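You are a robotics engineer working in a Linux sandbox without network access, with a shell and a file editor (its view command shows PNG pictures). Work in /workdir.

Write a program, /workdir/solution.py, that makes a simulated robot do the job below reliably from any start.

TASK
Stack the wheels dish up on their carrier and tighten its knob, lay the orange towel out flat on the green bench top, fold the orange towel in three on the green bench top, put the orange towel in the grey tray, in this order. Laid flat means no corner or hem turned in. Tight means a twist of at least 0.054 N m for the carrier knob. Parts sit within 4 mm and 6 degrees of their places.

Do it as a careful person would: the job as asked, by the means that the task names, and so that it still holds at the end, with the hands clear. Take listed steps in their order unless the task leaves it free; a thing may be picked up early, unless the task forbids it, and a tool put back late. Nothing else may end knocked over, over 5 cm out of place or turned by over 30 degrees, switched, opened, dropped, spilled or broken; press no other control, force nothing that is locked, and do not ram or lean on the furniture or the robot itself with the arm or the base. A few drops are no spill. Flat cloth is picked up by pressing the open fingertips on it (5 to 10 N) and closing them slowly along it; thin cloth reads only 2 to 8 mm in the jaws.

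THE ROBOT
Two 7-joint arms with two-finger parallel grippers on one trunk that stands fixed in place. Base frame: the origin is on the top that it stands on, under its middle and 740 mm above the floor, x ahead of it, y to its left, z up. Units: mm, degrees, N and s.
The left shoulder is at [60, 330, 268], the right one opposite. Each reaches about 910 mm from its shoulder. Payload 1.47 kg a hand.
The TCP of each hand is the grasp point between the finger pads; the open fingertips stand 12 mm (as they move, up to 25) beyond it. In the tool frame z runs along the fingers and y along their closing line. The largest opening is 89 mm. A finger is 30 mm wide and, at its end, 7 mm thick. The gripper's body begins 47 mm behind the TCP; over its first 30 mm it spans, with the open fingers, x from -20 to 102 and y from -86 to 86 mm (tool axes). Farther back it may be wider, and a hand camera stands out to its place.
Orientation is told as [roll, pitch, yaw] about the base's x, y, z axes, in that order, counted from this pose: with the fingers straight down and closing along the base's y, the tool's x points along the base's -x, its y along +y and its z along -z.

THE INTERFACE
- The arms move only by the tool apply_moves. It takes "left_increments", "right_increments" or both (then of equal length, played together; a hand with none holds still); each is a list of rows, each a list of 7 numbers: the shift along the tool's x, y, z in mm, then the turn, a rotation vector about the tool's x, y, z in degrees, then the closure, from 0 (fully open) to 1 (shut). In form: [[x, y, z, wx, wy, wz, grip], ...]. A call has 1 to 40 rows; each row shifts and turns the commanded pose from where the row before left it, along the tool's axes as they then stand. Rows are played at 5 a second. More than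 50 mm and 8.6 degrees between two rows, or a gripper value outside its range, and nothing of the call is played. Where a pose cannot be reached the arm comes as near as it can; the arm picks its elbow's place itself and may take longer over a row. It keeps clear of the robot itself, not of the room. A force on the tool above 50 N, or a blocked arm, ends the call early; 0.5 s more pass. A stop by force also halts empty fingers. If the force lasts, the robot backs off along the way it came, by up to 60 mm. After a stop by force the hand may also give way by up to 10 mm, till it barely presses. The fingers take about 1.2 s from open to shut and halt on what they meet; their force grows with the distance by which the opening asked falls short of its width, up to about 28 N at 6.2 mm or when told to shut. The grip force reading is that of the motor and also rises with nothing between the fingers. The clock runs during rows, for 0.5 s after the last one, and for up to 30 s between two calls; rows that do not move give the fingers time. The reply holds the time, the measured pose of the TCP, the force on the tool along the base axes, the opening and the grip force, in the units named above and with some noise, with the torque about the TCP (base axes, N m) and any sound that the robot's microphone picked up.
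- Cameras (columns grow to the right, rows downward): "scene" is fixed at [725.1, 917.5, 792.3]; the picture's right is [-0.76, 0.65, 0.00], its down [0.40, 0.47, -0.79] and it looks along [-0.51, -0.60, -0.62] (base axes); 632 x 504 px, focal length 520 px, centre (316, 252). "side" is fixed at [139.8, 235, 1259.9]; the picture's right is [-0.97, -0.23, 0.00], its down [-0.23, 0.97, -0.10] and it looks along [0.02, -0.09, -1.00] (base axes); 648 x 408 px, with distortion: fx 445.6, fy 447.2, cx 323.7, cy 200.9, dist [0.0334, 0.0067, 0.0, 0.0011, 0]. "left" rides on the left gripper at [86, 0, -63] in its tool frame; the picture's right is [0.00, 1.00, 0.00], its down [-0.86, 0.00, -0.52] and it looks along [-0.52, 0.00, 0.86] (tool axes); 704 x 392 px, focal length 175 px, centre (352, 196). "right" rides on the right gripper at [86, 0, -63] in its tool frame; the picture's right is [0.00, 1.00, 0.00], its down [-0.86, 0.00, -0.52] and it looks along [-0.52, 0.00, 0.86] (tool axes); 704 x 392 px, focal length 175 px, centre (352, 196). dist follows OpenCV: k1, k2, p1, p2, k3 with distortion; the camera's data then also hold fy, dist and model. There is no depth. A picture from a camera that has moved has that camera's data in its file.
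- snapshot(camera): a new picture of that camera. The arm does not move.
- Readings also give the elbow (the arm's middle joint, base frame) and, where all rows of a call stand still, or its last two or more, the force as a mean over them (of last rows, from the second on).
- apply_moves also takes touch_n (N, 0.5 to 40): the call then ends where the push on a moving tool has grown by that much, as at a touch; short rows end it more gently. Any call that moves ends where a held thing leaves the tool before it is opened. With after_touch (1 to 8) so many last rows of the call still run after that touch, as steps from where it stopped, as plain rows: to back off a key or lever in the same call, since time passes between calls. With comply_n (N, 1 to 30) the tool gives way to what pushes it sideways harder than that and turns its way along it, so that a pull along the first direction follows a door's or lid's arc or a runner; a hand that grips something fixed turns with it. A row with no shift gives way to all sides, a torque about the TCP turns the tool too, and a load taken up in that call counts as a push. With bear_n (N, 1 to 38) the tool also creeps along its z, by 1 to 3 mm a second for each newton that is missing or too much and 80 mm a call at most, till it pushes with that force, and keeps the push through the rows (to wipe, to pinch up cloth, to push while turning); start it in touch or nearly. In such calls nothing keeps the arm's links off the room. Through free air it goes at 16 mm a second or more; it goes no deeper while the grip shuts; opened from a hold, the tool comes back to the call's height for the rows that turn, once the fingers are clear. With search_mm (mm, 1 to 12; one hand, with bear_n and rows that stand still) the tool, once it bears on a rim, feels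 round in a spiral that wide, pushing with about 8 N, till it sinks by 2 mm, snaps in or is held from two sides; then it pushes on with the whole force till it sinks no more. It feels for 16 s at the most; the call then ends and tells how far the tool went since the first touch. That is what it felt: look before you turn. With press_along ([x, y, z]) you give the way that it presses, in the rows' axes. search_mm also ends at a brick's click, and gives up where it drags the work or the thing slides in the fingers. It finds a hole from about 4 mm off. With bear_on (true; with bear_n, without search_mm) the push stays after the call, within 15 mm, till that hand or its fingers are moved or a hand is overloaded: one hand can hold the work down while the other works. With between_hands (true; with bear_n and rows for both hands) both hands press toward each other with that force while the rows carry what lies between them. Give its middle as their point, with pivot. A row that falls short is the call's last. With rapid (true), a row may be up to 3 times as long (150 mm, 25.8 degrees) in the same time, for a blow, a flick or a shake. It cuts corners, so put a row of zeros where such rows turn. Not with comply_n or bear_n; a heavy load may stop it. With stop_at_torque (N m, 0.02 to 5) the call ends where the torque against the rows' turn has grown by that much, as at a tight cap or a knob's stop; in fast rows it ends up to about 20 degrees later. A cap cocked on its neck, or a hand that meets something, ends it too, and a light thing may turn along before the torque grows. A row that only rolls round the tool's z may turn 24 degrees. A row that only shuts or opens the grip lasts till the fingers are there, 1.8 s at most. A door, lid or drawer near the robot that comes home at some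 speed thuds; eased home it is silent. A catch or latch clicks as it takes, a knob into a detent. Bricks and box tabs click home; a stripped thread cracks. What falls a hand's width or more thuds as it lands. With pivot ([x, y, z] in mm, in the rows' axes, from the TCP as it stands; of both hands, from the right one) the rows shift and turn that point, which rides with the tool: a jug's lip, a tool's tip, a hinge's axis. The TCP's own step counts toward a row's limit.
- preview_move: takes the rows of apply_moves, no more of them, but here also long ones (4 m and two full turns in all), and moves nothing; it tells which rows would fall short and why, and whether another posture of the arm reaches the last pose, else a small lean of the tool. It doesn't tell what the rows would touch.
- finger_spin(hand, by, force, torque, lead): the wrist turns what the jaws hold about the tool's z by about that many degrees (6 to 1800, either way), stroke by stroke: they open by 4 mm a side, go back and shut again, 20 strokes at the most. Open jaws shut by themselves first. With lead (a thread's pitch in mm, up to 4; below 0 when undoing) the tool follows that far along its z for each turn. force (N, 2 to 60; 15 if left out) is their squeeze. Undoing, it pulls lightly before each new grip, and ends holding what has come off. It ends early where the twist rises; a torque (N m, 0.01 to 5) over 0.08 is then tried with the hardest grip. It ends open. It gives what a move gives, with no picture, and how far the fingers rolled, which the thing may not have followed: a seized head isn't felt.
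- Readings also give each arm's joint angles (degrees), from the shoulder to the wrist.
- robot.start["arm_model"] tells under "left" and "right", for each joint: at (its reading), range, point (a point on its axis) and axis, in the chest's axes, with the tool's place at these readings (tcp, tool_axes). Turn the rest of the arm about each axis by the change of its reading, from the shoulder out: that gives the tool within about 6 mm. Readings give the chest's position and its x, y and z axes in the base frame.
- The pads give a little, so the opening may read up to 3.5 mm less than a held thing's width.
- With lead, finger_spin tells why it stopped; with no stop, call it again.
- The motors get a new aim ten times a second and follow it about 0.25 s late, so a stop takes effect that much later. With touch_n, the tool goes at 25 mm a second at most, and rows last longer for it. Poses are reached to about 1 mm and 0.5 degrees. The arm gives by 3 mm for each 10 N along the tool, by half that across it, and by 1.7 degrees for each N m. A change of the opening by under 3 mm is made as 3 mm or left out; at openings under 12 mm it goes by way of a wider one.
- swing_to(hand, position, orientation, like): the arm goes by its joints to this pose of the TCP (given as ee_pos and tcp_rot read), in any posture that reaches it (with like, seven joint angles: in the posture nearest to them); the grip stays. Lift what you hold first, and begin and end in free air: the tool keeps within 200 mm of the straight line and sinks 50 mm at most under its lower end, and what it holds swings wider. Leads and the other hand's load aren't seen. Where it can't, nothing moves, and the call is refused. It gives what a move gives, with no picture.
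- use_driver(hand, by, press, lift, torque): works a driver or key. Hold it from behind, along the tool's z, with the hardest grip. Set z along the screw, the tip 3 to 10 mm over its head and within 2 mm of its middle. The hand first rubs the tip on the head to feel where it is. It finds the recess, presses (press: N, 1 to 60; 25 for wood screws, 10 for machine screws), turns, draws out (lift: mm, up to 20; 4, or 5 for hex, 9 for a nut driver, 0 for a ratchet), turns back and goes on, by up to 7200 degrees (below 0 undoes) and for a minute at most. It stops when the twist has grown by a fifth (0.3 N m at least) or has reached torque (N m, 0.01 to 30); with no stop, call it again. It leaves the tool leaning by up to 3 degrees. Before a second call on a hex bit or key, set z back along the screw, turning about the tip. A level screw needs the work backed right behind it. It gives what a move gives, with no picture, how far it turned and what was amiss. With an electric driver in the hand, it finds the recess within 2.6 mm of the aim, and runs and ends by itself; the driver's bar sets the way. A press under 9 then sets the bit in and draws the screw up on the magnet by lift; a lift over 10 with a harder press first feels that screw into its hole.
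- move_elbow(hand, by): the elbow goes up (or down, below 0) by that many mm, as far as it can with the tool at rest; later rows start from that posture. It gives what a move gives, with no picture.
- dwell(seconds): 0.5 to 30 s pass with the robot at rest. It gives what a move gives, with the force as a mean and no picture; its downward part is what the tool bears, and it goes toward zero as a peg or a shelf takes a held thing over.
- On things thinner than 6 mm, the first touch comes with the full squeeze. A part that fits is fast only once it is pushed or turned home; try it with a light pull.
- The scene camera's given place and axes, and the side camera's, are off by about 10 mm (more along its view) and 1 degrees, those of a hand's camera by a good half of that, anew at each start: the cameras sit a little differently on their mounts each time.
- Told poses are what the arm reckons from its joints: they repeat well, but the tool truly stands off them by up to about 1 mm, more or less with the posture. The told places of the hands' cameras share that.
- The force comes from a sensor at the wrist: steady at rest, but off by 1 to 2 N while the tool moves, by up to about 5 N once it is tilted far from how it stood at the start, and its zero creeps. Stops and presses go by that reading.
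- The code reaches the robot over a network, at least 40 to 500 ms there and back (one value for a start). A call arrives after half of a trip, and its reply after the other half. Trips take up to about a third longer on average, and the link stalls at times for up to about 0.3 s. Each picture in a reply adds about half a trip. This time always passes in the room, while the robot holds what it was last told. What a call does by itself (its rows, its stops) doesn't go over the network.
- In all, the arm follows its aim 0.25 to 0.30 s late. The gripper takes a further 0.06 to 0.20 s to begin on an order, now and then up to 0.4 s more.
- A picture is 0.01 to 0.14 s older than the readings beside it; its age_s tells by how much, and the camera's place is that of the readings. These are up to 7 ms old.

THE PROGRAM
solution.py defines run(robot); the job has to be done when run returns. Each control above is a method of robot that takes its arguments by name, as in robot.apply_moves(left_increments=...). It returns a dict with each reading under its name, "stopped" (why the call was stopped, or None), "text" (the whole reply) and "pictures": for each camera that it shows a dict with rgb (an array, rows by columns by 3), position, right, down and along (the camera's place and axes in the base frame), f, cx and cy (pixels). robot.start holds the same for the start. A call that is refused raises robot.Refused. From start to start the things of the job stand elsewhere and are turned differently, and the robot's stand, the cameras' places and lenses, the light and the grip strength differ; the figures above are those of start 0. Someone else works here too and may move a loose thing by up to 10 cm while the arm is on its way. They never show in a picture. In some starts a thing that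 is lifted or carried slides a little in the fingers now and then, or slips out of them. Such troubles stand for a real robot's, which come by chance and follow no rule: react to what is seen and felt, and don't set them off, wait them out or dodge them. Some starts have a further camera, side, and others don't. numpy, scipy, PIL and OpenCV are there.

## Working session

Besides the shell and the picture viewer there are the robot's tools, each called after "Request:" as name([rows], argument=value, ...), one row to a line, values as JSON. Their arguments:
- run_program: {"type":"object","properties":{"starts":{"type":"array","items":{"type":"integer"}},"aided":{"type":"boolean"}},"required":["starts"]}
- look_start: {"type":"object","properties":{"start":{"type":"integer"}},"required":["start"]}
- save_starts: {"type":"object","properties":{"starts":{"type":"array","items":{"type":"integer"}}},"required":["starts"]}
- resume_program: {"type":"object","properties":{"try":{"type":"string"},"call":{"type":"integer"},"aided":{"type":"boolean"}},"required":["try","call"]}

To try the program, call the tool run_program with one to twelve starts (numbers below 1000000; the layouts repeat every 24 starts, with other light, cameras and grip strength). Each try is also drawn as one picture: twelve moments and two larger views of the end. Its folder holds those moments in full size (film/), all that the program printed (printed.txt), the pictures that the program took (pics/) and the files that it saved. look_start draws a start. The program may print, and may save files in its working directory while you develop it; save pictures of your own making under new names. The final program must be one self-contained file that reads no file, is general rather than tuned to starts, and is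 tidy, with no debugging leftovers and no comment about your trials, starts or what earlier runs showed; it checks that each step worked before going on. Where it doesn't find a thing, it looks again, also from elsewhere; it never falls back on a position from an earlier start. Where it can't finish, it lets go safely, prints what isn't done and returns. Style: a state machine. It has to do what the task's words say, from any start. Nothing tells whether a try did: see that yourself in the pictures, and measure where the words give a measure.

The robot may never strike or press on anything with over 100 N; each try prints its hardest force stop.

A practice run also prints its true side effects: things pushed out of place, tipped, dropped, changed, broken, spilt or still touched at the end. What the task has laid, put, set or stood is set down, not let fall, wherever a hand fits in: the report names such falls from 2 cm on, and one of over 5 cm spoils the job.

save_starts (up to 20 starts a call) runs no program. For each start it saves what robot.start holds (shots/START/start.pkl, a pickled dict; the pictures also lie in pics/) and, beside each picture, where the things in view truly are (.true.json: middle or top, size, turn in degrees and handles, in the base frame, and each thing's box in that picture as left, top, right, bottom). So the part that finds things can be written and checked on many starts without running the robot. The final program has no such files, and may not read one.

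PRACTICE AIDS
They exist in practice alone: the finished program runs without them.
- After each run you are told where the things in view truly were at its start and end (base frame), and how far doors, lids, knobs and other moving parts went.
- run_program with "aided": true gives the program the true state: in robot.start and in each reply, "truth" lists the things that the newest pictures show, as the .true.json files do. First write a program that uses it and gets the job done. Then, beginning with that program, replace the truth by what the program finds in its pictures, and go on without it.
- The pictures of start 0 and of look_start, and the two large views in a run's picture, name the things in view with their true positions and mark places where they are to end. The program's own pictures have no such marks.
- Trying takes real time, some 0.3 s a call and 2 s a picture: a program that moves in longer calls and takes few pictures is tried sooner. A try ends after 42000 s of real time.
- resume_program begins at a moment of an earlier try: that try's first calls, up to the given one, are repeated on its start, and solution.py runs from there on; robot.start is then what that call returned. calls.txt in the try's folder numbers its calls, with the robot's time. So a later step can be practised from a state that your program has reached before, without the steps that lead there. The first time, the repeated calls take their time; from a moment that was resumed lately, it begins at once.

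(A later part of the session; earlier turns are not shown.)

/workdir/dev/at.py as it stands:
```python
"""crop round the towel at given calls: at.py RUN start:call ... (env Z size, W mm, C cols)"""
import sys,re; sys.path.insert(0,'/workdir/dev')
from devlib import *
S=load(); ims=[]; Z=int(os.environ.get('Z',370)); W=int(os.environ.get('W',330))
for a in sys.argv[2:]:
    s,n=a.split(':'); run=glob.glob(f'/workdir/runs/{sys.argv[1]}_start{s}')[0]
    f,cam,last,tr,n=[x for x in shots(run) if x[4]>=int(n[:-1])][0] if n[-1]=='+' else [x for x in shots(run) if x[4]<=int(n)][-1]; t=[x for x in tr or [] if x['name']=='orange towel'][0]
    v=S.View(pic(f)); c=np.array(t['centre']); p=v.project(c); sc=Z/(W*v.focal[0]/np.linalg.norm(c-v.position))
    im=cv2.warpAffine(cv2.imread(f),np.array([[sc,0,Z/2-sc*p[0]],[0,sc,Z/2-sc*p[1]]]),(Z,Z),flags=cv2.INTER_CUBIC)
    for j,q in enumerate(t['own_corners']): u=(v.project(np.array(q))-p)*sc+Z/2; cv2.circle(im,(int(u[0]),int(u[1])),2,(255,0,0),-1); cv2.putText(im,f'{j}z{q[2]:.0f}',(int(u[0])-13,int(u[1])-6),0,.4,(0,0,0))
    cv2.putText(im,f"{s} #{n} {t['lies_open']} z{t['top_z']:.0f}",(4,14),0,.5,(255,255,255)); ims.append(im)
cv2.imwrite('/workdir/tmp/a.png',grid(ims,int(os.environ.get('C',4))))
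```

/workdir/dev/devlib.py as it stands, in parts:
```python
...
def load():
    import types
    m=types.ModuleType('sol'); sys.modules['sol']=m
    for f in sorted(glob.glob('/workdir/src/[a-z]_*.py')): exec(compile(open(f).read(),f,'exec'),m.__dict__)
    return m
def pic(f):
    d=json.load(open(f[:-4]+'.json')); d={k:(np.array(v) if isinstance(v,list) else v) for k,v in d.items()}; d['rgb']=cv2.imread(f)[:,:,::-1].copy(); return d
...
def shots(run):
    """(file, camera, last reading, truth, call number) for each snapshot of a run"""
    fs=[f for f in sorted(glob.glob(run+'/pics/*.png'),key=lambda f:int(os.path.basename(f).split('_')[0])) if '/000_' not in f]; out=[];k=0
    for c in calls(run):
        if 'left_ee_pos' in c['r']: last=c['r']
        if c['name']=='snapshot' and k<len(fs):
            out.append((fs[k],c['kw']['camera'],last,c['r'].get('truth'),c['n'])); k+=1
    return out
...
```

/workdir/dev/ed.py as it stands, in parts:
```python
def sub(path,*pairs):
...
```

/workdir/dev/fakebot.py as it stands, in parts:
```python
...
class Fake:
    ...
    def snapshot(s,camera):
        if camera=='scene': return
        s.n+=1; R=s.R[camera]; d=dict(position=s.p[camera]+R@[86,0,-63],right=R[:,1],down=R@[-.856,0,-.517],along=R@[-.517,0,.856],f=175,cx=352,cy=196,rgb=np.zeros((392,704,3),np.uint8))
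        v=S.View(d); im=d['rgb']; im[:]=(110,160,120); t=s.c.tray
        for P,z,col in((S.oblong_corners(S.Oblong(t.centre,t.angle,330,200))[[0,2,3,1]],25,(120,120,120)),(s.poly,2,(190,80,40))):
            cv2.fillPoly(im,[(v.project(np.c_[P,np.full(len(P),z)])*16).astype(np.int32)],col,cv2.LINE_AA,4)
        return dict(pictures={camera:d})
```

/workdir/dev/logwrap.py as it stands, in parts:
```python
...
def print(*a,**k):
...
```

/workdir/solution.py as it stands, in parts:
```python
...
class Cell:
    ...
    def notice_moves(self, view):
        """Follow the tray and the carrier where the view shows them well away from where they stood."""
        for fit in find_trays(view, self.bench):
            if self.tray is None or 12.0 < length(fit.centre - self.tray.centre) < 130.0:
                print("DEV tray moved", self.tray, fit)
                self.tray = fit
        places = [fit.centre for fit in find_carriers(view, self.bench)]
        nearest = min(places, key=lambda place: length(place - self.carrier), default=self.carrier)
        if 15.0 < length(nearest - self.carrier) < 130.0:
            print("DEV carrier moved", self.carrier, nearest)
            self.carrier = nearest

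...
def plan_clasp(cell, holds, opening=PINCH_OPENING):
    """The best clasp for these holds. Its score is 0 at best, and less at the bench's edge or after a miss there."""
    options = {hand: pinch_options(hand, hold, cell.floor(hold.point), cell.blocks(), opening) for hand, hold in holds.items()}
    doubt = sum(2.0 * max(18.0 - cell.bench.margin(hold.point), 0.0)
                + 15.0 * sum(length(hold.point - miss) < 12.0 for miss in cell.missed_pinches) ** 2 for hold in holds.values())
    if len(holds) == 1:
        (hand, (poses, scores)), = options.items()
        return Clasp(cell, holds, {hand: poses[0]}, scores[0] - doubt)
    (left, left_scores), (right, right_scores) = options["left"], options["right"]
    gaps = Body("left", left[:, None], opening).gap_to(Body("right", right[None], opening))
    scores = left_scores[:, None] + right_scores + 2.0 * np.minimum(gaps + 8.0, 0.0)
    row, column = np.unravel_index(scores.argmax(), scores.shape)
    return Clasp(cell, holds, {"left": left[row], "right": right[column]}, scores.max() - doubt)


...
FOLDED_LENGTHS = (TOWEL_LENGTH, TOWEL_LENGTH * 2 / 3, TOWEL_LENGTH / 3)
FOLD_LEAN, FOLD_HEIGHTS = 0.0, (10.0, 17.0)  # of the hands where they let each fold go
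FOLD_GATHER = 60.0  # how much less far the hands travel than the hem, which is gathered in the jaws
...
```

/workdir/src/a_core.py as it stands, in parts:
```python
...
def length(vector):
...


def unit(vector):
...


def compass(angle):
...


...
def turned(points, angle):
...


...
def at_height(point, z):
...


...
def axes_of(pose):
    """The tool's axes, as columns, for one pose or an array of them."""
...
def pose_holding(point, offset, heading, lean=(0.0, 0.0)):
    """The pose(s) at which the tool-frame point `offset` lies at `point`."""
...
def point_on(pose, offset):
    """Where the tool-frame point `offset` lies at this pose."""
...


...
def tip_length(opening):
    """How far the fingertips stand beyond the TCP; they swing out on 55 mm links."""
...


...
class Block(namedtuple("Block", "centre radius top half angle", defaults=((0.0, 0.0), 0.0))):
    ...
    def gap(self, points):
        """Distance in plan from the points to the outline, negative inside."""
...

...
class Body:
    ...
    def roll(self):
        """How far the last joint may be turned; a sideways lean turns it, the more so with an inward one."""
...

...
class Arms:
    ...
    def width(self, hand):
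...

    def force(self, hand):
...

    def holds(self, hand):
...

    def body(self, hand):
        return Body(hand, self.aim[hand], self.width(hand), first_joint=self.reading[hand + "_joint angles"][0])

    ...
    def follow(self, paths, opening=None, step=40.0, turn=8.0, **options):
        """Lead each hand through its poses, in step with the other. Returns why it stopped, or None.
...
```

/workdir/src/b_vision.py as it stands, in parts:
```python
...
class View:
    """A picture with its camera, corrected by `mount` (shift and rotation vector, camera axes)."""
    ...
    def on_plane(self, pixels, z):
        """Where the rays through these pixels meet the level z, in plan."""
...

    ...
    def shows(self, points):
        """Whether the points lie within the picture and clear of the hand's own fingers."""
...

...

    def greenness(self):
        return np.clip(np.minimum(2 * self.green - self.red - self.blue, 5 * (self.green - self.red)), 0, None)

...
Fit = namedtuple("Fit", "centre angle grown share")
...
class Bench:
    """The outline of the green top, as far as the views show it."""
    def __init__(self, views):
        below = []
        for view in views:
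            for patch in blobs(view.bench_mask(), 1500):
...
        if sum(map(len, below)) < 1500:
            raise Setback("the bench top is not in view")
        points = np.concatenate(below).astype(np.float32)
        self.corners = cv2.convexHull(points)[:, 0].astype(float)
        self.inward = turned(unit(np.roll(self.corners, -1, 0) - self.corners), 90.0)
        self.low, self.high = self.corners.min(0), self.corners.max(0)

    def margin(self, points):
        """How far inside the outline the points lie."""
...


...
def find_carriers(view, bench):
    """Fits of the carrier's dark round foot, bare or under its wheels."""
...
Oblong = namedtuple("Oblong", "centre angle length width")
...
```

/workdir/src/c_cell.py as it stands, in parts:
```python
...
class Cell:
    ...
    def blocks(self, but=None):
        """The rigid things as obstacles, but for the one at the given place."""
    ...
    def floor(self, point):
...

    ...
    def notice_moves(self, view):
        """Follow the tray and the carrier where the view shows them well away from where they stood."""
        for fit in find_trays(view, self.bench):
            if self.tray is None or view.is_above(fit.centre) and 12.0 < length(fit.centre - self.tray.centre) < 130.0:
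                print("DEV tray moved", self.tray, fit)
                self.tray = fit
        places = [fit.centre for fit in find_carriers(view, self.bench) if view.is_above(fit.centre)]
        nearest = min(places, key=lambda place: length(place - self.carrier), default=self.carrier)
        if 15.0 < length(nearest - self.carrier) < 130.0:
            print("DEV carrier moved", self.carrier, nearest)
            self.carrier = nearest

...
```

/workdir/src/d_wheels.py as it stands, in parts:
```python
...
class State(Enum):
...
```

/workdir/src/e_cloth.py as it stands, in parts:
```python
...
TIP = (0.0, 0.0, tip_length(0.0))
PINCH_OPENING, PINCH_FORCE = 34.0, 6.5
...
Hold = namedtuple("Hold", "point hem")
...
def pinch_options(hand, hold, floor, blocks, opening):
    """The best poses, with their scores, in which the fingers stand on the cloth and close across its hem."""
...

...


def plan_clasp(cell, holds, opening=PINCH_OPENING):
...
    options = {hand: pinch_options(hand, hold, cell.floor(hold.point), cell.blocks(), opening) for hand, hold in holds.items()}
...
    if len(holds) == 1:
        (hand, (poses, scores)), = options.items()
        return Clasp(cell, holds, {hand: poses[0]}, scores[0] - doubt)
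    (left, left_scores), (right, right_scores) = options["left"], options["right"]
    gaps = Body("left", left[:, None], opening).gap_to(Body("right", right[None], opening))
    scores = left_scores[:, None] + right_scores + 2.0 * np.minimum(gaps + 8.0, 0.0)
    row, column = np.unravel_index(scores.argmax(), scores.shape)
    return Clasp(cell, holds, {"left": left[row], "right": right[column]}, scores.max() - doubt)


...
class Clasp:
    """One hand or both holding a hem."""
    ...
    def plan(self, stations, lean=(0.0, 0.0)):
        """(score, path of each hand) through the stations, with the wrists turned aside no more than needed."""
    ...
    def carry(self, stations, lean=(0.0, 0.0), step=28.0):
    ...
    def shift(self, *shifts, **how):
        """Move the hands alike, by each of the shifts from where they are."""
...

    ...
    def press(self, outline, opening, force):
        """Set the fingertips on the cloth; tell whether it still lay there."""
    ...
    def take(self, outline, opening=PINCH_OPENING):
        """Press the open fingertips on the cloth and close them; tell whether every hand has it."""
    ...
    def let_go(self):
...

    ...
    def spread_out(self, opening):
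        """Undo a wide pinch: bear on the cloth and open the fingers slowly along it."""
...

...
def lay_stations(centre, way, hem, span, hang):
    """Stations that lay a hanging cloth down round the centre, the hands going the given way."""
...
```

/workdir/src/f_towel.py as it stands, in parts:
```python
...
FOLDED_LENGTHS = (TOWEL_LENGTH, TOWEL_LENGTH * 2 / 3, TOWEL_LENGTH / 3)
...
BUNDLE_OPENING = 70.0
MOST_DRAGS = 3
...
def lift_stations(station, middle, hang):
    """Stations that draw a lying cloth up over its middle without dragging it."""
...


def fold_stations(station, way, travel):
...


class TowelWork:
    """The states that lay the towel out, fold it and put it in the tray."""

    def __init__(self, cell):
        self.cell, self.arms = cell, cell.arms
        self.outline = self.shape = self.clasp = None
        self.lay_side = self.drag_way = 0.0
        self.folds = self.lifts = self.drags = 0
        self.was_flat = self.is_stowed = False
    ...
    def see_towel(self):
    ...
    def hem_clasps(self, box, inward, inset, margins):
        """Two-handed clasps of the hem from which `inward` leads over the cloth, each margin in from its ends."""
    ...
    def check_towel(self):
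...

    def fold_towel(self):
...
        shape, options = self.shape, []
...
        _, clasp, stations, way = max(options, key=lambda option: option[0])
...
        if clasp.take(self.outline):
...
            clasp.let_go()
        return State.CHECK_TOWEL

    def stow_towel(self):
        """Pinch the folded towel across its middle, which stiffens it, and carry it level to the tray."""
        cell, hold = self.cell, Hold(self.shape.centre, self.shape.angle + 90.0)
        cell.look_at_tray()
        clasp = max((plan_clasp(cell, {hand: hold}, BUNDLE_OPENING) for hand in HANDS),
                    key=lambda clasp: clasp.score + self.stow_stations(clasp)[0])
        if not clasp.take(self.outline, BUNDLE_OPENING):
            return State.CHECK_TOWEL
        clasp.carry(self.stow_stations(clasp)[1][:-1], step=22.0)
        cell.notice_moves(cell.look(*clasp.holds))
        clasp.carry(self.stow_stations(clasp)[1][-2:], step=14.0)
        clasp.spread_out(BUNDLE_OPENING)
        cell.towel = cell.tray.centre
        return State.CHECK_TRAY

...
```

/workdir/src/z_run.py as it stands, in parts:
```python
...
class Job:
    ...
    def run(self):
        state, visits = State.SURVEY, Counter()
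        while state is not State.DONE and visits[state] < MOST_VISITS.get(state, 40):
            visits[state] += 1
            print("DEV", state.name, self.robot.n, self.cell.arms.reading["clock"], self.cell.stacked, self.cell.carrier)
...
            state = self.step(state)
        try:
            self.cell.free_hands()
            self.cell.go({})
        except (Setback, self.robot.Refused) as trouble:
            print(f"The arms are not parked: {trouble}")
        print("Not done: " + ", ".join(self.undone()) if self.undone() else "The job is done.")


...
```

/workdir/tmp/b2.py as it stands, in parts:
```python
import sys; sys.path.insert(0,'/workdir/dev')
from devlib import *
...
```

```bash
cd /workdir; cat > tmp/e.py <<'E'
import sys; sys.path.insert(0,'/workdir/dev')
from ed import sub
sub('a_core.py',('    def is_clamping','    def body(self'),'')
sub('b_vision.py','points[view.shows(points) & (length(points - view.position) < 1.9 * view.position[2]), :2]','points[view.is_above(points), :2]',
'''    def greenness(self):''','''    def is_above(self, points):
        """Whether the camera looks down on the points steeply enough to place them well."""
        return length(points[..., :2] - self.position[:2]) < 1.7 * self.position[2]

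    def greenness(self):''',
'''                points = np.pad(view.on_plane(patch, 0.0), ((0, 0), (0, 1)))
                below.append(points[view.is_above(points), :2])''','''                points = view.on_plane(patch, 0.0)
                below.append(points[view.is_above(points)])''')
sub('c_cell.py','''            if self.tray is None or 12.0 < length''','''            if self.tray is None or view.is_above(fit.centre) and 12.0 < length''',
'''for fit in find_carriers(view, self.bench)]
        nearest''','''for fit in find_carriers(view, self.bench) if view.is_above(fit.centre)]
        nearest''')
sub('e_cloth.py',
('    """The best clasp for these holds.','    if len(holds) == 1:'),
'''    """The best clasp for these holds; its score is 0 at best."""
    options = {hand: pinch_options(hand, hold, cell.floor(hold.point), cell.blocks(), opening) for hand, hold in holds.items()}
    doubt = sum(pinch_doubt(cell, hold.point, opening) for hold in holds.values())
''',
'def plan_clasp(','''def pinch_doubt(cell, point, opening):
    """What speaks against a pinch here: the bench's edge, a rigid thing between the jaws, earlier misses."""
    straddled = opening / 2 + 8.0 - min((block.gap(point) for block in cell.blocks()), default=math.inf)
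    misses = sum(length(point - miss) < 12.0 for miss in cell.missed_pinches)
    return 2.0 * max(18.0 - cell.bench.margin(point), 0.0) + 300.0 * (straddled > 0.0) + 15.0 * misses ** 2


def plan_clasp(''')
sub('f_towel.py',
('FOLD_LEAN, FOLD','BUNDLE_OPENING'),'''CREASE_AT = 115.0  # a third of the towel's length, less what the bends take up
''',
('def fold_stations','class TowelWork'),'''def fold_stations(station, way, travel):
    """Stations that draw a crease low over the cloth, `travel` along the way."""
    return [np.array([*(station[:2] + compass(way) * run), z, *station[3:]])
            for run, z in ((5.0, 25.0), (40.0, 55.0), (travel - 60.0, 55.0), (travel - 10.0, 25.0), (travel, 8.0))]


''',
('    def fold_towel','    def stow_towel'),'''    def fold_towel(self):
        """Pinch up a crease a third of the way along and carry it to the far hem, which pleats the towel in three."""
        shape, options = self.shape, []
        for way in (shape.angle, shape.angle + 180.0):
            for clasp in self.hem_clasps(shape, way, CREASE_AT, (25.0, 45.0, 60.0)):
                stations = fold_stations(clasp.station, way, shape.length - CREASE_AT - 12.0)
                options.append((clasp.score + clasp.plan(stations)[0], clasp, stations, way))
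        _, clasp, stations, way = max(options, key=lambda option: option[0])
        print("DEV fold", round(way), round(clasp.score), round(clasp.station[4]))
        if clasp.take(self.outline):
            self.folds, self.shape = 2, shape._replace(angle=way)
            clasp.carry(stations, step=16.0)
            clasp.let_go()
        return State.CHECK_TOWEL

''')
sub('z_run.py','''self.cell.stacked, self.cell.carrier)''','''self.cell.stacked, self.cell.carrier)
            if state is State.CHECK_TOWEL and visits[state] == 1: print("DEV mounts", {h: m.round(3).tolist() for h, m in self.cell.hand_eye.mount.items()})''')
E
python3 tmp/e.py
cat > dev/resume.py <<'E'
def _job(robot,s):
    """a Job in the towel stage, set up from a resumed moment"""
    robot.start={**robot.dwell(seconds=0.5),'arm_model':_M['model']}
    job=Job(robot); cell=job.cell
    cell.hand_eye.mount={h:np.array(m) for h,m in _M[str(s)].items()}; cell.stacked=4; job.carrier.knob_is_tight=True
    b=cell.bench=Bench.__new__(Bench); lo,hi=_M['bench'][str(s)]
    b.corners=np.array([(lo[0],lo[1]),(hi[0],lo[1]),(hi[0],hi[1]),(lo[0],hi[1])],float); b.inward=turned(unit(np.roll(b.corners,-1,0)-b.corners),90.); b.low,b.high=np.array(lo),np.array(hi)
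    cell.carrier=np.array(_M['carrier'][str(s)]); t=_M['tray'][str(s)]; cell.tray=Fit(np.array(t[:2]),t[2],0.,1.)
    return job
def _T(robot,label='',cam='scene'):
    t=[t for t in robot.snapshot(camera=cam).get('truth') or [] if t['name']=='orange towel']
    if not t: print('X',label,'not in view'); return None
    t=t[0]; print('X',label,'#%d'%robot.n,t['lies_open'],'z',t['top_z'],t.get('size'),np.round(t['own_corners']).astype(int).tolist()); return t
E
python3 - <<'E'
import sys; sys.path.insert(0,'/workdir/dev')
from devlib import *
M=json.load(open('dev/mounts.json')); M['bench']={};M['carrier']={};M['tray']={}
S=load()
for s in '3 14 17 0 2 18'.split():
    sh=shots(f'runs/008_start{s}'); b=S.Bench([S.View(pic(x[0]),np.array(M[s][x[1]])) for x in sh[:4]]); M['bench'][s]=[b.low.round().tolist(),b.high.round().tolist()]
    for x in sh:
        if x[4]>170 and s in M['carrier'] : break
        for t in x[3] or []:
            if 'tray' in t['name'] and 'top' in t: M['tray'][s]=t['top'][:2]+[t['yaw']]
    M['carrier'][s]=[float(v) for v in [l for l in open(f'runs/008_start{s}/log.txt') if 'CHECK_TOWEL' in l][0].split('[')[1].split(']')[0].split()]
json.dump(M,open('dev/mounts.json','w')); print(M['bench'],M['tray'])
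E
cat > dev/xb.sh <<'E'
#!/bin/bash
# xb.sh xfile : dev build for resume_program
cd /workdir; (echo -n "_M="; cat dev/mounts.json; echo; cat dev/resume.py $1) > tmp/x.py; dev/build.sh dev tmp/x.py
E
chmod +x dev/xb.sh; cat > dev/x9.py <<'E'
def _run(robot):
    job=_job(robot,3); cell,tw=job.cell,job.towel
    cell.towel=np.array(_T(robot,'flat')['centre'][:2]); tw.shape=Oblong(cell.towel,72.,356.,254.)
    tw.see_towel(); tw.shape=tw.outline.box
    tw.fold_towel(); _T(robot,'folded')
    s=tw.check_towel(); print(s); _T(robot,'seen')
E
dev/xb.sh dev/x9.py
```

```text
{'3': [[-188.0, -870.0], [540.0, 434.0]], '14': [[-187.0, -867.0], [541.0, 432.0]], '17': [[-193.0, -677.0], [540.0, 629.0]], '0': [[-183.0, -569.0], [540.0, 729.0]], '2': [[-181.0, -868.0], [538.0, 432.0]], '18': [[-179.0, -469.0], [539.0, 828.0]]} {'3': [286.0, -557.0, 69.0], '14': [302.0, -621.0, 63.0], '17': [748.0, -164.0, 6.0], '0': [319.0, -248.0, 117.0], '2': [219.0, -614.0, 71.0], '18': [264.0, -128.0, 94.0]}
1993 solution.py
```

Request:
resume_program(try="008_start3", call=199, aided=true)

```text
start 3: the program crashed; ended at 482 s after 0 calls; force stops 0; side effects: none; picture: runs/009_start3/film.png
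truly, at the start (base frame, mm): wheel carrier middle [136.0, 75.0, 64.0], turned 125.0 degrees; dish wheel middle [290.0, -54.0, 13.0], turned -165.0 degrees; dish wheel middle [440.0, 162.0, 13.0], turned 128.0 degrees; dish wheel middle [336.0, 91.0, 13.0], turned -127.0 degrees; dish wheel middle [218.0, 235.0, 13.0], turned -35.0 degrees; carrier knob middle [103.0, -84.0, 9.0], turned 60.0 degrees; orange towel middle [332.0, -292.0, 14.0], its own corners [[269.0, -350.0, 1.0], [234.0, -283.0, 1.0], [490.0, -277.0, 3.0], [382.0, -424.0, 1.0]], 42% lying open; green bench top top [180.0, -220.0, 0.0], turned 90.0 degrees; grey tray top [286.0, -557.0, 4.0], turned 69.0 degrees; grey tray middle [286.0, -557.0, 13.0], turned 69.0 degrees
truly, at the end (base frame, mm): wheel carrier middle [137.0, 76.0, 64.0], turned 112.0 degrees; dish wheel middle [138.0, 76.0, 79.0], turned -159.0 degrees; dish wheel middle [137.0, 76.0, 105.0], turned 119.0 degrees; dish wheel middle [137.0, 76.0, 53.0], turned -139.0 degrees; dish wheel middle [138.0, 76.0, 27.0], turned -33.0 degrees; carrier knob middle [137.0, 76.0, 126.0], turned -70.0 degrees; orange towel middle [343.0, -3.0, 1.0], its own corners [[409.0, -212.0, 1.0], [172.0, -130.0, 12.0], [277.0, 207.0, 3.0], [520.0, 123.0, 1.0]], 100% lying open; green bench top top [180.0, -220.0, 0.0], turned 90.0 degrees; grey tray top [286.0, -557.0, 4.0], turned 69.0 degrees
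0, -330.0, 0.0], [-60.0, -187.9, 226.5], [-18.6, -200.4, 256.2], [293.2, -357.5, 294.2], [293.2, -357.5, 294.2], [358.7, -395.9, 197.1]], "axis": [[0.0, 0.0, 1.0], [0.764, 0.6452, 0.0], [-0.4095, 0.4849, 0.7728], [0.4587, 0.8416, -0.285], [0.8579, -0.5031, -0.1049], [0.5058, 0.8626, -0.0003], [-0.0005, -0.0001, -1.0]], "slides": [false, false, false, false, false, false, false], "tcp": [358.6, -395.9, 47.3], "tool_axes": [[-1.0, 0.0004, 0.0005], [0.0004, 1.0, -0.0001], [-0.0005, -0.0001, -1.0]]}}, "bench": {"3": [[-188.0, -870.0], [540.0, 434.0]], "14": [[-187.0, -867.0], [541.0, 432.0]], "17": [[-193.0, -677.0], [540.0, 629.0]], "0": [[-183.0, -569.0], [540.0, 729.0]], "2": [[-181.0, -868.0], [538.0, 432.0]], "18": [[-179.0, -469.0], [539.0, 828.0]]}, "carrier": {"3": [137.33222117, 76.11893064], "14": [205.82175791, -79.29379466], "17": [242.42498748, 198.30995228], "0": [353.89154472, 255.90859864], "2": [385.96532343, -47.22565069], "18": [246.77377574, 307.16033041]}, "tray": {"3": [286.0, -557.0, 69.0], "14": [302.0, -621.0, 63.0], "17": [748.0, -164.0, 6.0], "0": [319.0, -248.0, 117.0], "2": [219.0, -614.0, 71.0], "18": [264.0, -128.0, 94.0]}}
                                                                                                                                                                                                                                                                                                                                                                                                                                                                                                                                                                                                                                                                                                                                                                                                                                                                                                                                                                                                                                                                                                                                                                                                                                                                               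                               ^^^^^
NameError: name 'false' is not defined. Did you mean: 'False'?
```

```bash
cd /workdir; sed -i 's/cat dev\/mounts.json;/sed s\/false\/False\/g dev\/mounts.json;/' dev/xb.sh; dev/xb.sh dev/x9.py; python3 -c "import solution"
```

```text
1993 solution.py
```

Request:
resume_program(try="008_start3", call=199, aided=true)

```text
start 3: the program ran to its end; ended at 534 s after 19 calls; force stops 0; side effects: none; picture: runs/010_start3/film.png
truly, at the start (base frame, mm): wheel carrier middle [136.0, 75.0, 64.0], turned 125.0 degrees; dish wheel middle [290.0, -54.0, 13.0], turned -165.0 degrees; dish wheel middle [440.0, 162.0, 13.0], turned 128.0 degrees; dish wheel middle [336.0, 91.0, 13.0], turned -127.0 degrees; dish wheel middle [218.0, 235.0, 13.0], turned -35.0 degrees; carrier knob middle [103.0, -84.0, 9.0], turned 60.0 degrees; orange towel middle [332.0, -292.0, 14.0], its own corners [[269.0, -350.0, 1.0], [234.0, -283.0, 1.0], [490.0, -277.0, 3.0], [382.0, -424.0, 1.0]], 42% lying open; green bench top top [180.0, -220.0, 0.0], turned 90.0 degrees; grey tray top [286.0, -557.0, 4.0], turned 69.0 degrees; grey tray middle [286.0, -557.0, 13.0], turned 69.0 degrees
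truly, at the end (base frame, mm): wheel carrier middle [137.0, 76.0, 64.0], turned 112.0 degrees; dish wheel middle [138.0, 76.0, 79.0], turned -159.0 degrees; dish wheel middle [137.0, 76.0, 105.0], turned 119.0 degrees; dish wheel middle [137.0, 76.0, 53.0], turned -139.0 degrees; dish wheel middle [138.0, 76.0, 27.0], turned -33.0 degrees; carrier knob middle [137.0, 76.0, 126.0], turned -70.0 degrees; orange towel middle [382.0, 120.0, 3.0], its own corners [[484.0, 22.0, 1.0], [249.0, 107.0, 16.0], [277.0, 216.0, 7.0], [521.0, 136.0, 1.0]], 35% lying open; green bench top top [180.0, -220.0, 0.0], turned 90.0 degrees; grey tray top [286.0, -557.0, 4.0], turned 69.0 degrees
```

```bash
cd /workdir; cat runs/010_start3/log.txt | cut -c1-200; tail -1 runs/010_start3/calls.json | cut -c1-80; ls runs/010_start3/pics/*.png; Z=330 W=380 C=3 python3 dev/at.py 010 3:2 3:4 3:16 3:18 3:19
```

```text
X flat #2 1.0 z 12.0 None [[409, -212, 1], [172, -130, 12], [277, 207, 3], [520, 123, 1]]
DEV outline [342.  -2.  72. 357. 259.  98.] True
DEV fold 72 0 209
DEV pinch [array([ 223.,  -27.,   24., -198.,   -0.,    0.]), array([422., -93.,  24., -18.,   0.,  -0.])]
DEV widths [2.9, 3.3]
DEV carry -1.0 [395. 158.   8. 162. 209.]
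X folded #14 0.35 z 16.0 None [[484, 22, 1], [249, 107, 16], [277, 216, 7], [521, 136, 1]]
DEV outline [383. 120. -19. 258. 116.  32.] True
DEV shape 2 8 0.962
State.STOW_TOWEL
X seen #19 0.35 z 16.0 None [[484, 22, 1], [249, 107, 16], [277, 216, 7], [521, 136, 1]]
{"n": 19, "name": "snapshot", "kw": {"camera": "scene"}, "wall": 312.3, "r": {"s
runs/010_start3/pics/241_scene.png
runs/010_start3/pics/243_right.png
runs/010_start3/pics/246_left.png
runs/010_start3/pics/254_scene.png
runs/010_start3/pics/256_right.png
runs/010_start3/pics/258_right.png
runs/010_start3/pics/259_scene.png
```

View /workdir/tmp/a.png

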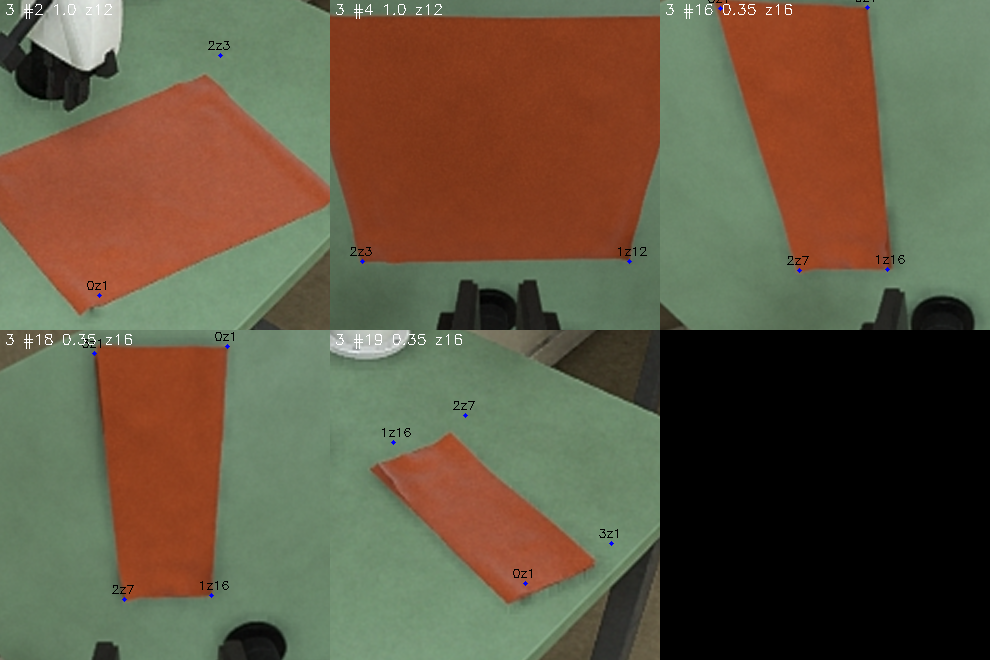

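```bash
cd /workdir; cat > dev/x9.py <<'E'
class _O:
    def __init__(s,t): 
        c=np.array(t['own_corners'])[:,:2]; s.points=c.astype(np.float32)
    def depth(s,p): return cv2.pointPolygonTest(s.points,tuple(map(float,p[:2])),True)
    def is_still_in(s,*a): return True
def _run(robot):
    job=_job(robot,3); cell,tw=job.cell,job.towel; arms=cell.arms
    t=_T(robot,'flat'); cell.towel=np.array(t['centre'][:2]); tw.shape=Oblong(cell.towel,72.,355.,254.); tw.outline=_O(t)
    tw.fold_towel(); t=_T(robot,'folded')
    for opening,off in ((70.,0.),(88.,8.)):
        mid=np.array(t['own_corners'])[:,:2].mean(0)+off*compass(72.)
        c=plan_clasp(cell,{'right':Hold(mid,162.)},opening)
        if not c.take(tw.outline,opening): continue
        _T(robot,'pinched'); c.shift((0,0,50.),step=20.); _T(robot,'50'); c.shift((0,0,80.),step=20.); _T(robot,'130'); robot.snapshot(camera='left'); print(arms.width('right'))
        c.shift((0,0,-124.),step=14.); _T(robot,'down'); c.spread_out(min(opening,80.)); t=_T(robot,'released')
E
dev/xb.sh dev/x9.py
```

```text
2002 solution.py
```

Request:
resume_program(try="008_start3", call=199, aided=true)

```text
start 3: the program ran to its end; ended at 584 s after 52 calls; force stops 0; side effects: none; picture: runs/011_start3/film.png
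truly, at the start (base frame, mm): wheel carrier middle [136.0, 75.0, 64.0], turned 125.0 degrees; dish wheel middle [290.0, -54.0, 13.0], turned -165.0 degrees; dish wheel middle [440.0, 162.0, 13.0], turned 128.0 degrees; dish wheel middle [336.0, 91.0, 13.0], turned -127.0 degrees; dish wheel middle [218.0, 235.0, 13.0], turned -35.0 degrees; carrier knob middle [103.0, -84.0, 9.0], turned 60.0 degrees; orange towel middle [332.0, -292.0, 14.0], its own corners [[269.0, -350.0, 1.0], [234.0, -283.0, 1.0], [490.0, -277.0, 3.0], [382.0, -424.0, 1.0]], 42% lying open; green bench top top [180.0, -220.0, 0.0], turned 90.0 degrees; grey tray top [286.0, -557.0, 4.0], turned 69.0 degrees; grey tray middle [286.0, -557.0, 13.0], turned 69.0 degrees
truly, at the end (base frame, mm): wheel carrier middle [137.0, 76.0, 64.0], turned 112.0 degrees; dish wheel middle [138.0, 76.0, 79.0], turned -159.0 degrees; dish wheel middle [137.0, 76.0, 105.0], turned 119.0 degrees; dish wheel middle [137.0, 76.0, 53.0], turned -139.0 degrees; dish wheel middle [138.0, 76.0, 27.0], turned -33.0 degrees; carrier knob middle [137.0, 76.0, 126.0], turned -70.0 degrees; orange towel middle [384.0, 121.0, 16.0], its own corners [[478.0, 40.0, 1.0], [263.0, 94.0, 17.0], [351.0, 168.0, 1.0], [476.0, 130.0, 1.0]], 22% lying open; green bench top top [180.0, -220.0, 0.0], turned 90.0 degrees; grey tray top [286.0, -557.0, 4.0], turned 69.0 degrees
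```

```bash
cd /workdir; cat runs/011_start3/log.txt | cut -c1-200; Z=260 W=380 C=5 python3 dev/at.py 011 $(grep '^X' runs/011_start3/log.txt | tail -n +3 | sed 's/.*#\([0-9]*\).*/3:\1/')
```

```text
X flat #2 1.0 z 12.0 None [[409, -212, 1], [172, -130, 12], [277, 207, 3], [520, 123, 1]]
DEV fold 72 0 204
DEV pinch [array([ 228.,  -27.,   24., -198.,   -0.,    0.]), array([421., -94.,  24., -18.,   0.,  -0.])]
DEV widths [3.3, 2.4]
DEV carry -0.9 [395. 156.   8. 161. 204.]
X folded #11 0.35 z 17.0 None [[479, 19, 1], [246, 106, 17], [276, 212, 5], [519, 133, 1]]
DEV pinch [array([380., 118.,  24., -18.,   0.,  -0.])]
DEV widths [4.4]
X pinched #20 0.26 z 32.0 None [[468, 28, 1], [265, 100, 16], [282, 211, 4], [509, 132, 1]]
X 50 #22 0.21 z 73.0 None [[462, 35, 1], [274, 85, 16], [282, 198, 1], [496, 114, 1]]
X 130 #24 0.18 z 153.0 None [[432, 44, 59], [283, 84, 84], [333, 161, 36], [440, 105, 39]]
4.4
X down #27 0.23 z 35.0 None [[462, 37, 1], [262, 93, 17], [341, 171, 1], [482, 106, 1]]
X released #30 0.28 z 31.0 None [[466, 38, 1], [255, 97, 19], [340, 183, 1], [489, 115, 1]]
DEV pinch [array([390., 116.,  24., -18.,   0.,  -0.])]
DEV widths [9.2]
X pinched #40 0.19 z 47.0 None [[461, 37, 1], [268, 92, 14], [343, 167, 1], [477, 118, 1]]
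X 50 #42 0.18 z 85.0 None [[467, 54, 19], [291, 70, 17], [349, 160, 1], [464, 123, 16]]
X 130 #44 0.16 z 165.0 None [[468, 55, 98], [298, 69, 92], [349, 160, 60], [464, 124, 96]]
8.8
X down #47 0.18 z 47.0 None [[475, 44, 1], [273, 89, 12], [353, 166, 1], [472, 129, 1]]
X released #52 0.22 z 45.0 None [[478, 40, 1], [263, 94, 17], [351, 168, 1], [476, 130, 1]]
```

View /workdir/tmp/a.png

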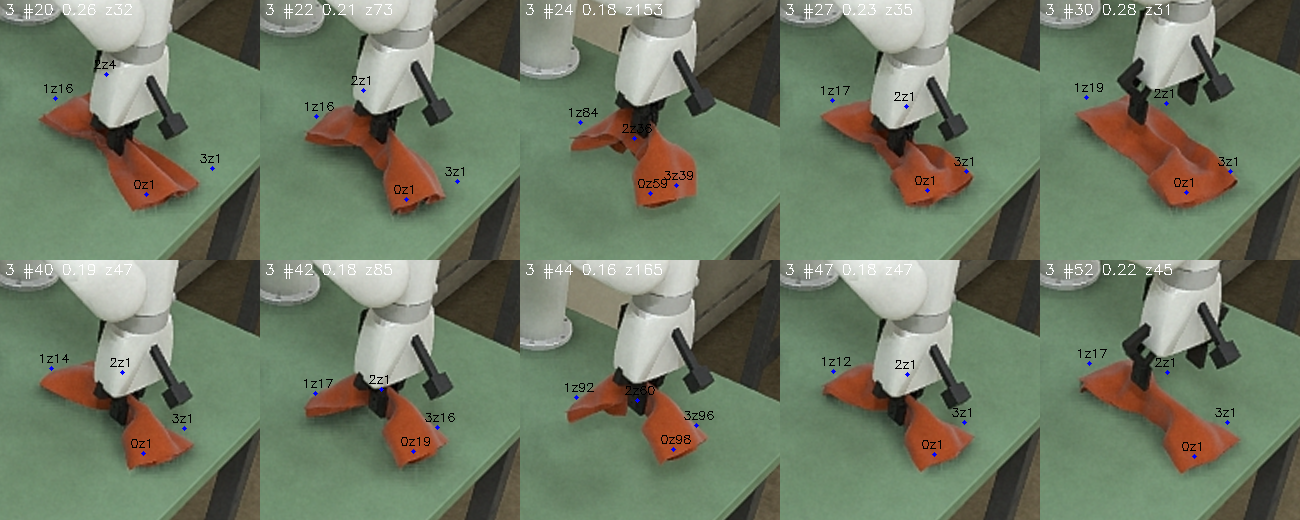

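```bash
cd /workdir; python3 - <<'E'
s=open('dev/x9.py').read()
s=s[:s.index('    for opening,off in')]+'''    global PINCH_FORCE
    for kind,out in _PLAN:
        mid=np.array(t['own_corners'])[:,:2].mean(0); hand='right'
        if kind=='across':
            opening=88.; PINCH_FORCE=9.; c=plan_clasp(cell,{hand:Hold(mid+10*compass(72.)+(127-22)*compass(out),162.)},opening)
        else:
            opening=50.; PINCH_FORCE=7.; p=mid+(127-17)*compass(out); c=plan_clasp(cell,{hand:Hold(p,72.)},opening)
            c=Clasp(cell,c.holds,{hand:pose_holding(at_height(p,3.),TIP,c.poses[hand][3],8.*compass(out))})
        if not c.take(tw.outline,opening): continue
        _T(robot,'pinched'); lean=c.poses[hand][4:]
        st=lift_stations(c.station,mid,254.); rel=lambda S:[tuple(s[:3]-point_on(arms.aim[hand],TIP)) for s in S]
        c.shift(*rel(st[:2]),step=24.); _T(robot,'half'); c.shift(*rel(st[2:]),step=24.); _T(robot,'hang'); print(arms.width('right'))
        lay=lay_stations(mid,out,0.,0.,254.); lay[-1,2]=7.
        c.shift(*rel(lay),step=20.); _T(robot,'down')
        c.spread_out(80.) if kind=='across' else c.shift((0,0),(0,0),(0,0,70.),opening=50.,step=25.)
        t=_T(robot,'released')
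_PLAN=[('along',-18.),('across',-18.)]
'''
open('dev/x9.py','w').write(s)
E
dev/xb.sh dev/x9.py
```

```text
2013 solution.py
```

Request:
resume_program(try="008_start3", call=199, aided=true)

```text
start 3: the program ran to its end; ended at 594 s after 49 calls; force stops 0; side effects: none; picture: runs/012_start3/film.png
truly, at the start (base frame, mm): wheel carrier middle [136.0, 75.0, 64.0], turned 125.0 degrees; dish wheel middle [290.0, -54.0, 13.0], turned -165.0 degrees; dish wheel middle [440.0, 162.0, 13.0], turned 128.0 degrees; dish wheel middle [336.0, 91.0, 13.0], turned -127.0 degrees; dish wheel middle [218.0, 235.0, 13.0], turned -35.0 degrees; carrier knob middle [103.0, -84.0, 9.0], turned 60.0 degrees; orange towel middle [332.0, -292.0, 14.0], its own corners [[269.0, -350.0, 1.0], [234.0, -283.0, 1.0], [490.0, -277.0, 3.0], [382.0, -424.0, 1.0]], 42% lying open; green bench top top [180.0, -220.0, 0.0], turned 90.0 degrees; grey tray top [286.0, -557.0, 4.0], turned 69.0 degrees; grey tray middle [286.0, -557.0, 13.0], turned 69.0 degrees
truly, at the end (base frame, mm): wheel carrier middle [137.0, 76.0, 64.0], turned 112.0 degrees; dish wheel middle [138.0, 76.0, 79.0], turned -159.0 degrees; dish wheel middle [137.0, 76.0, 105.0], turned 119.0 degrees; dish wheel middle [137.0, 76.0, 53.0], turned -139.0 degrees; dish wheel middle [138.0, 76.0, 27.0], turned -33.0 degrees; carrier knob middle [137.0, 76.0, 126.0], turned -70.0 degrees; orange towel middle [353.0, 96.0, 12.0], its own corners [[461.0, 33.0, 1.0], [305.0, 146.0, 25.0], [241.0, 31.0, 1.0], [403.0, 115.0, 1.0]], 31% lying open; green bench top top [180.0, -220.0, 0.0], turned 90.0 degrees; grey tray top [286.0, -557.0, 4.0], turned 69.0 degrees
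```

```bash
cd /workdir; cat > dev/xv.sh <<'E'
#!/bin/bash
cd /workdir; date; grep -v "DEV carry\|DEV pinch" runs/$1_start3/log.txt | tail -n +4| cut -c1-200; Z=${Z:-280} W=${W:-380} C=${C:-5} python3 dev/at.py $1 $(grep '^X' runs/$1_start3/log.txt | tail -n +3 | sed 's/.*#\([0-9]*\).*/3:\1/')
E
chmod +x dev/xv.sh; dev/xv.sh 012
```

```text
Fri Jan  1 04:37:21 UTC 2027
X folded #12 0.35 z 28.0 None [[478, 18, 1], [250, 113, 28], [286, 222, 5], [524, 126, 1]]
DEV widths [12.1]
X pinched #20 0.34 z 27.0 None [[479, 20, 1], [250, 114, 27], [288, 222, 5], [520, 125, 1]]
X half #22 0.29 z 146.0 None [[467, 41, 128], [278, 100, 27], [313, 209, 5], [544, 100, 14]]
X hang #24 0.12 z 271.0 None [[395, 64, 258], [309, 108, 26], [405, 115, 3], [402, 157, 123]]
2.4
X down #26 0.42 z 32.0 None [[467, 32, 1], [234, 118, 16], [314, 49, 1], [389, 154, 1]]
X released #28 0.42 z 32.0 None [[467, 30, 1], [236, 117, 18], [316, 48, 1], [391, 153, 1]]
DEV widths [4.4]
X pinched #38 0.35 z 43.0 None [[478, 60, 13], [246, 117, 16], [318, 49, 2], [395, 147, 1]]
X half #40 0.22 z 165.0 None [[439, 62, 135], [274, 99, 10], [350, 61, 6], [415, 113, 68]]
X hang #42 0.12 z 304.0 None [[371, 81, 274], [242, 93, 118], [316, 47, 63], [355, 135, 215]]
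4.4
X down #44 0.26 z 48.0 None [[465, 50, 16], [305, 147, 24], [242, 32, 1], [402, 105, 1]]
X released #49 0.31 z 47.0 None [[461, 33, 1], [305, 146, 25], [241, 31, 1], [403, 115, 1]]
```

View /workdir/tmp/a.png

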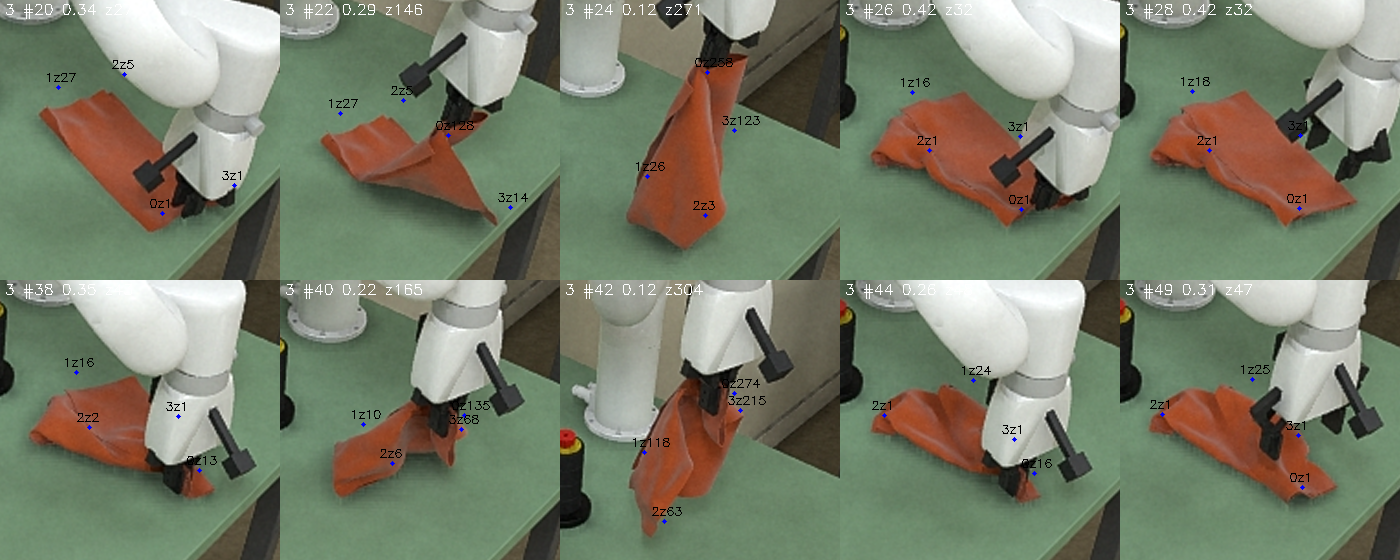

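```bash
cd /workdir; python3 dev/show.py 011_start3 17 19 r | cut -c1-150; python3 dev/show.py 011_start3 39 39 r | cut -c1-150; python3 - <<'E'
s=open('dev/x9.py').read()
s=s[:s.index('    global PINCH_FORCE')]+'''    hand='right'
    for kind,out,opening,half in _PLAN:
        mid=np.array(t['own_corners'])[:,:2].mean(0)
        anchor=mid+(half+5-opening)*compass(out)
        c=plan_clasp(cell,{hand:Hold(anchor+opening/2*compass(out),out+90.)},opening); head=c.poses[hand][3]
        sgn=-np.sign(axes_of(c.poses[hand])[:2,1]@compass(out))
        at=lambda o,z=3.: pose_holding(at_height(anchor,z),(0.,sgn*o/2,tip_length(o)),head,min(math.degrees(4./(o+7)),10.)*compass(out))
        c=Clasp(cell,c.holds,{hand:at(opening)}); c.press(tw.outline,opening,7.); d=arms.aim[hand]-at(opening); robot.snapshot(camera=hand)
        ops=np.arange(opening-4,13.,-4.)
        for part in np.array_split(ops,3):
            arms.follow({hand:[at(o)+d for o in part]},opening=part); print('F',arms.force(hand),arms.width(hand))
        arms.follow({hand:[at(8.)+d]*2},opening=0.); print('F',arms.force(hand),arms.width(hand)); robot.snapshot(camera=hand)
        c=Clasp(cell,c.holds,{hand:arms.aim[hand]}); _T(robot,'pinched'); rel=lambda S:[tuple(s[:3]-point_on(arms.aim[hand],TIP)) for s in S]
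        if kind=='end':
            st=lift_stations(c.station,mid,230.)
            c.shift(*rel(st[:2]),step=24.); _T(robot,'half'); c.shift(*rel(st[2:]),step=24.); _T(robot,'hang'); print(arms.width(hand))
            lay=lay_stations(mid-14*compass(out),out,0.,0.,254.+27-opening+5); lay[-1,2]=5.
            c.shift(*rel(lay),step=20.)
        else:
            c.shift((0,0,50.),step=20.); _T(robot,'50'); c.shift((*(60*compass(out)),80.),step=20.); _T(robot,'130'); print(arms.width(hand))
            c.shift((0,0,-40.),(*(-60*compass(out)),-115.),(*(-60*compass(out)),-126.),step=12.)
        _T(robot,'down'); d=arms.aim[hand]-at(8.)
        arms.follow({hand:[at(o)+d for o in ops[::-2]]},opening=ops[::-2]); c.shift((0,0,70.),step=25.)
        t=_T(robot,'released')
_PLAN=[('end',-18.,60.,127.),('side',72.,88.,58.)]
'''
open('dev/x9.py','w').write(s)
E
dev/xb.sh dev/x9.py
```

```text
17 t=532 apply_ right=1 |r [380.2 117.4 21.9] [-0 0 162] w69.5 F[0.3 -0.3 2.5] Tz0.0 g1  
18 t=533 apply_ right=1 |r [380.8 118.0 21.3] [-0 0 162] w70.0 F[-0.1 -0.9 4.7] Tz0.01 g2  
19 t=538 apply_ right=5 |r [382.2 120.8 27.3] [-1 0 162] w4.4 F[1.1 1.3 11.0] Tz0.02 g22  
39 t=567 apply_ right=5 |r [393.2 121.2 26.1] [-1 1 162] w9.2 F[1.7 2.5 15.2] Tz0.0 g23  
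2021 solution.py
```

Request:
resume_program(try="008_start3", call=199, aided=true)

```text
start 3: the program ran to its end; ended at 584 s after 57 calls; force stops 0; side effects: none; picture: runs/013_start3/film.png
truly, at the start (base frame, mm): wheel carrier middle [136.0, 75.0, 64.0], turned 125.0 degrees; dish wheel middle [290.0, -54.0, 13.0], turned -165.0 degrees; dish wheel middle [440.0, 162.0, 13.0], turned 128.0 degrees; dish wheel middle [336.0, 91.0, 13.0], turned -127.0 degrees; dish wheel middle [218.0, 235.0, 13.0], turned -35.0 degrees; carrier knob middle [103.0, -84.0, 9.0], turned 60.0 degrees; orange towel middle [332.0, -292.0, 14.0], its own corners [[269.0, -350.0, 1.0], [234.0, -283.0, 1.0], [490.0, -277.0, 3.0], [382.0, -424.0, 1.0]], 42% lying open; green bench top top [180.0, -220.0, 0.0], turned 90.0 degrees; grey tray top [286.0, -557.0, 4.0], turned 69.0 degrees; grey tray middle [286.0, -557.0, 13.0], turned 69.0 degrees
truly, at the end (base frame, mm): wheel carrier middle [137.0, 76.0, 64.0], turned 112.0 degrees; dish wheel middle [138.0, 76.0, 79.0], turned -159.0 degrees; dish wheel middle [137.0, 76.0, 105.0], turned 119.0 degrees; dish wheel middle [137.0, 76.0, 53.0], turned -139.0 degrees; dish wheel middle [138.0, 76.0, 27.0], turned -33.0 degrees; carrier knob middle [137.0, 76.0, 126.0], turned -70.0 degrees; orange towel middle [334.0, 149.0, 15.0], its own corners [[415.0, 90.0, 3.0], [235.0, 95.0, 9.0], [282.0, 183.0, 6.0], [352.0, 171.0, 8.0]], 26% lying open; green bench top top [180.0, -220.0, 0.0], turned 90.0 degrees; grey tray top [286.0, -557.0, 4.0], turned 69.0 degrees
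```

```bash
cd /workdir; dev/xv.sh 013
```

```text
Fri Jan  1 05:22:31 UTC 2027
X folded #11 0.35 z 17.0 None [[478, 18, 1], [247, 111, 15], [279, 217, 10], [519, 131, 1]]
F [ 3.6 -0.7  5.1] 44.4
F [ 3.3 -1.   4.8] 28.4
F [ 3.9 -0.7  6. ] 16.7
F [ 1.6 -0.5  5.1] 11.7
X pinched #24 0.3 z 28.0 None [[464, 35, 10], [245, 113, 15], [278, 218, 10], [486, 135, 10]]
X half #26 0.34 z 148.0 None [[453, 53, 119], [276, 94, 14], [282, 214, 10], [525, 144, 1]]
X hang #28 0.19 z 262.0 None [[403, 73, 230], [310, 132, 46], [284, 201, 7], [421, 105, 7]]
11.2
X down #30 0.31 z 42.0 None [[467, 41, 1], [238, 127, 3], [296, 196, 3], [364, 185, 6]]
X released #33 0.32 z 41.0 None [[467, 30, 1], [237, 127, 4], [296, 197, 2], [363, 185, 6]]
F [1.  1.3 4.9] 66.0
F [1.1 1.5 6.6] 41.6
F [ 0.8  2.9 10.9] 17.6
F [ 2.   1.9 21.9] 9.9
X pinched #48 0.21 z 62.0 None [[459, 29, 1], [241, 90, 4], [278, 144, 1], [339, 118, 2]]
X 50 #50 0.17 z 97.0 None [[452, 31, 1], [236, 89, 33], [274, 139, 37], [332, 115, 27]]
X 130 #52 0.14 z 177.0 None [[416, 123, 18], [254, 148, 112], [293, 196, 118], [351, 172, 107]]
7.9
X down #54 0.17 z 64.0 None [[411, 94, 1], [240, 93, 2], [274, 142, 14], [336, 124, 2]]
X released #57 0.26 z 47.0 None [[415, 90, 3], [235, 95, 9], [282, 183, 6], [352, 171, 8]]
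```

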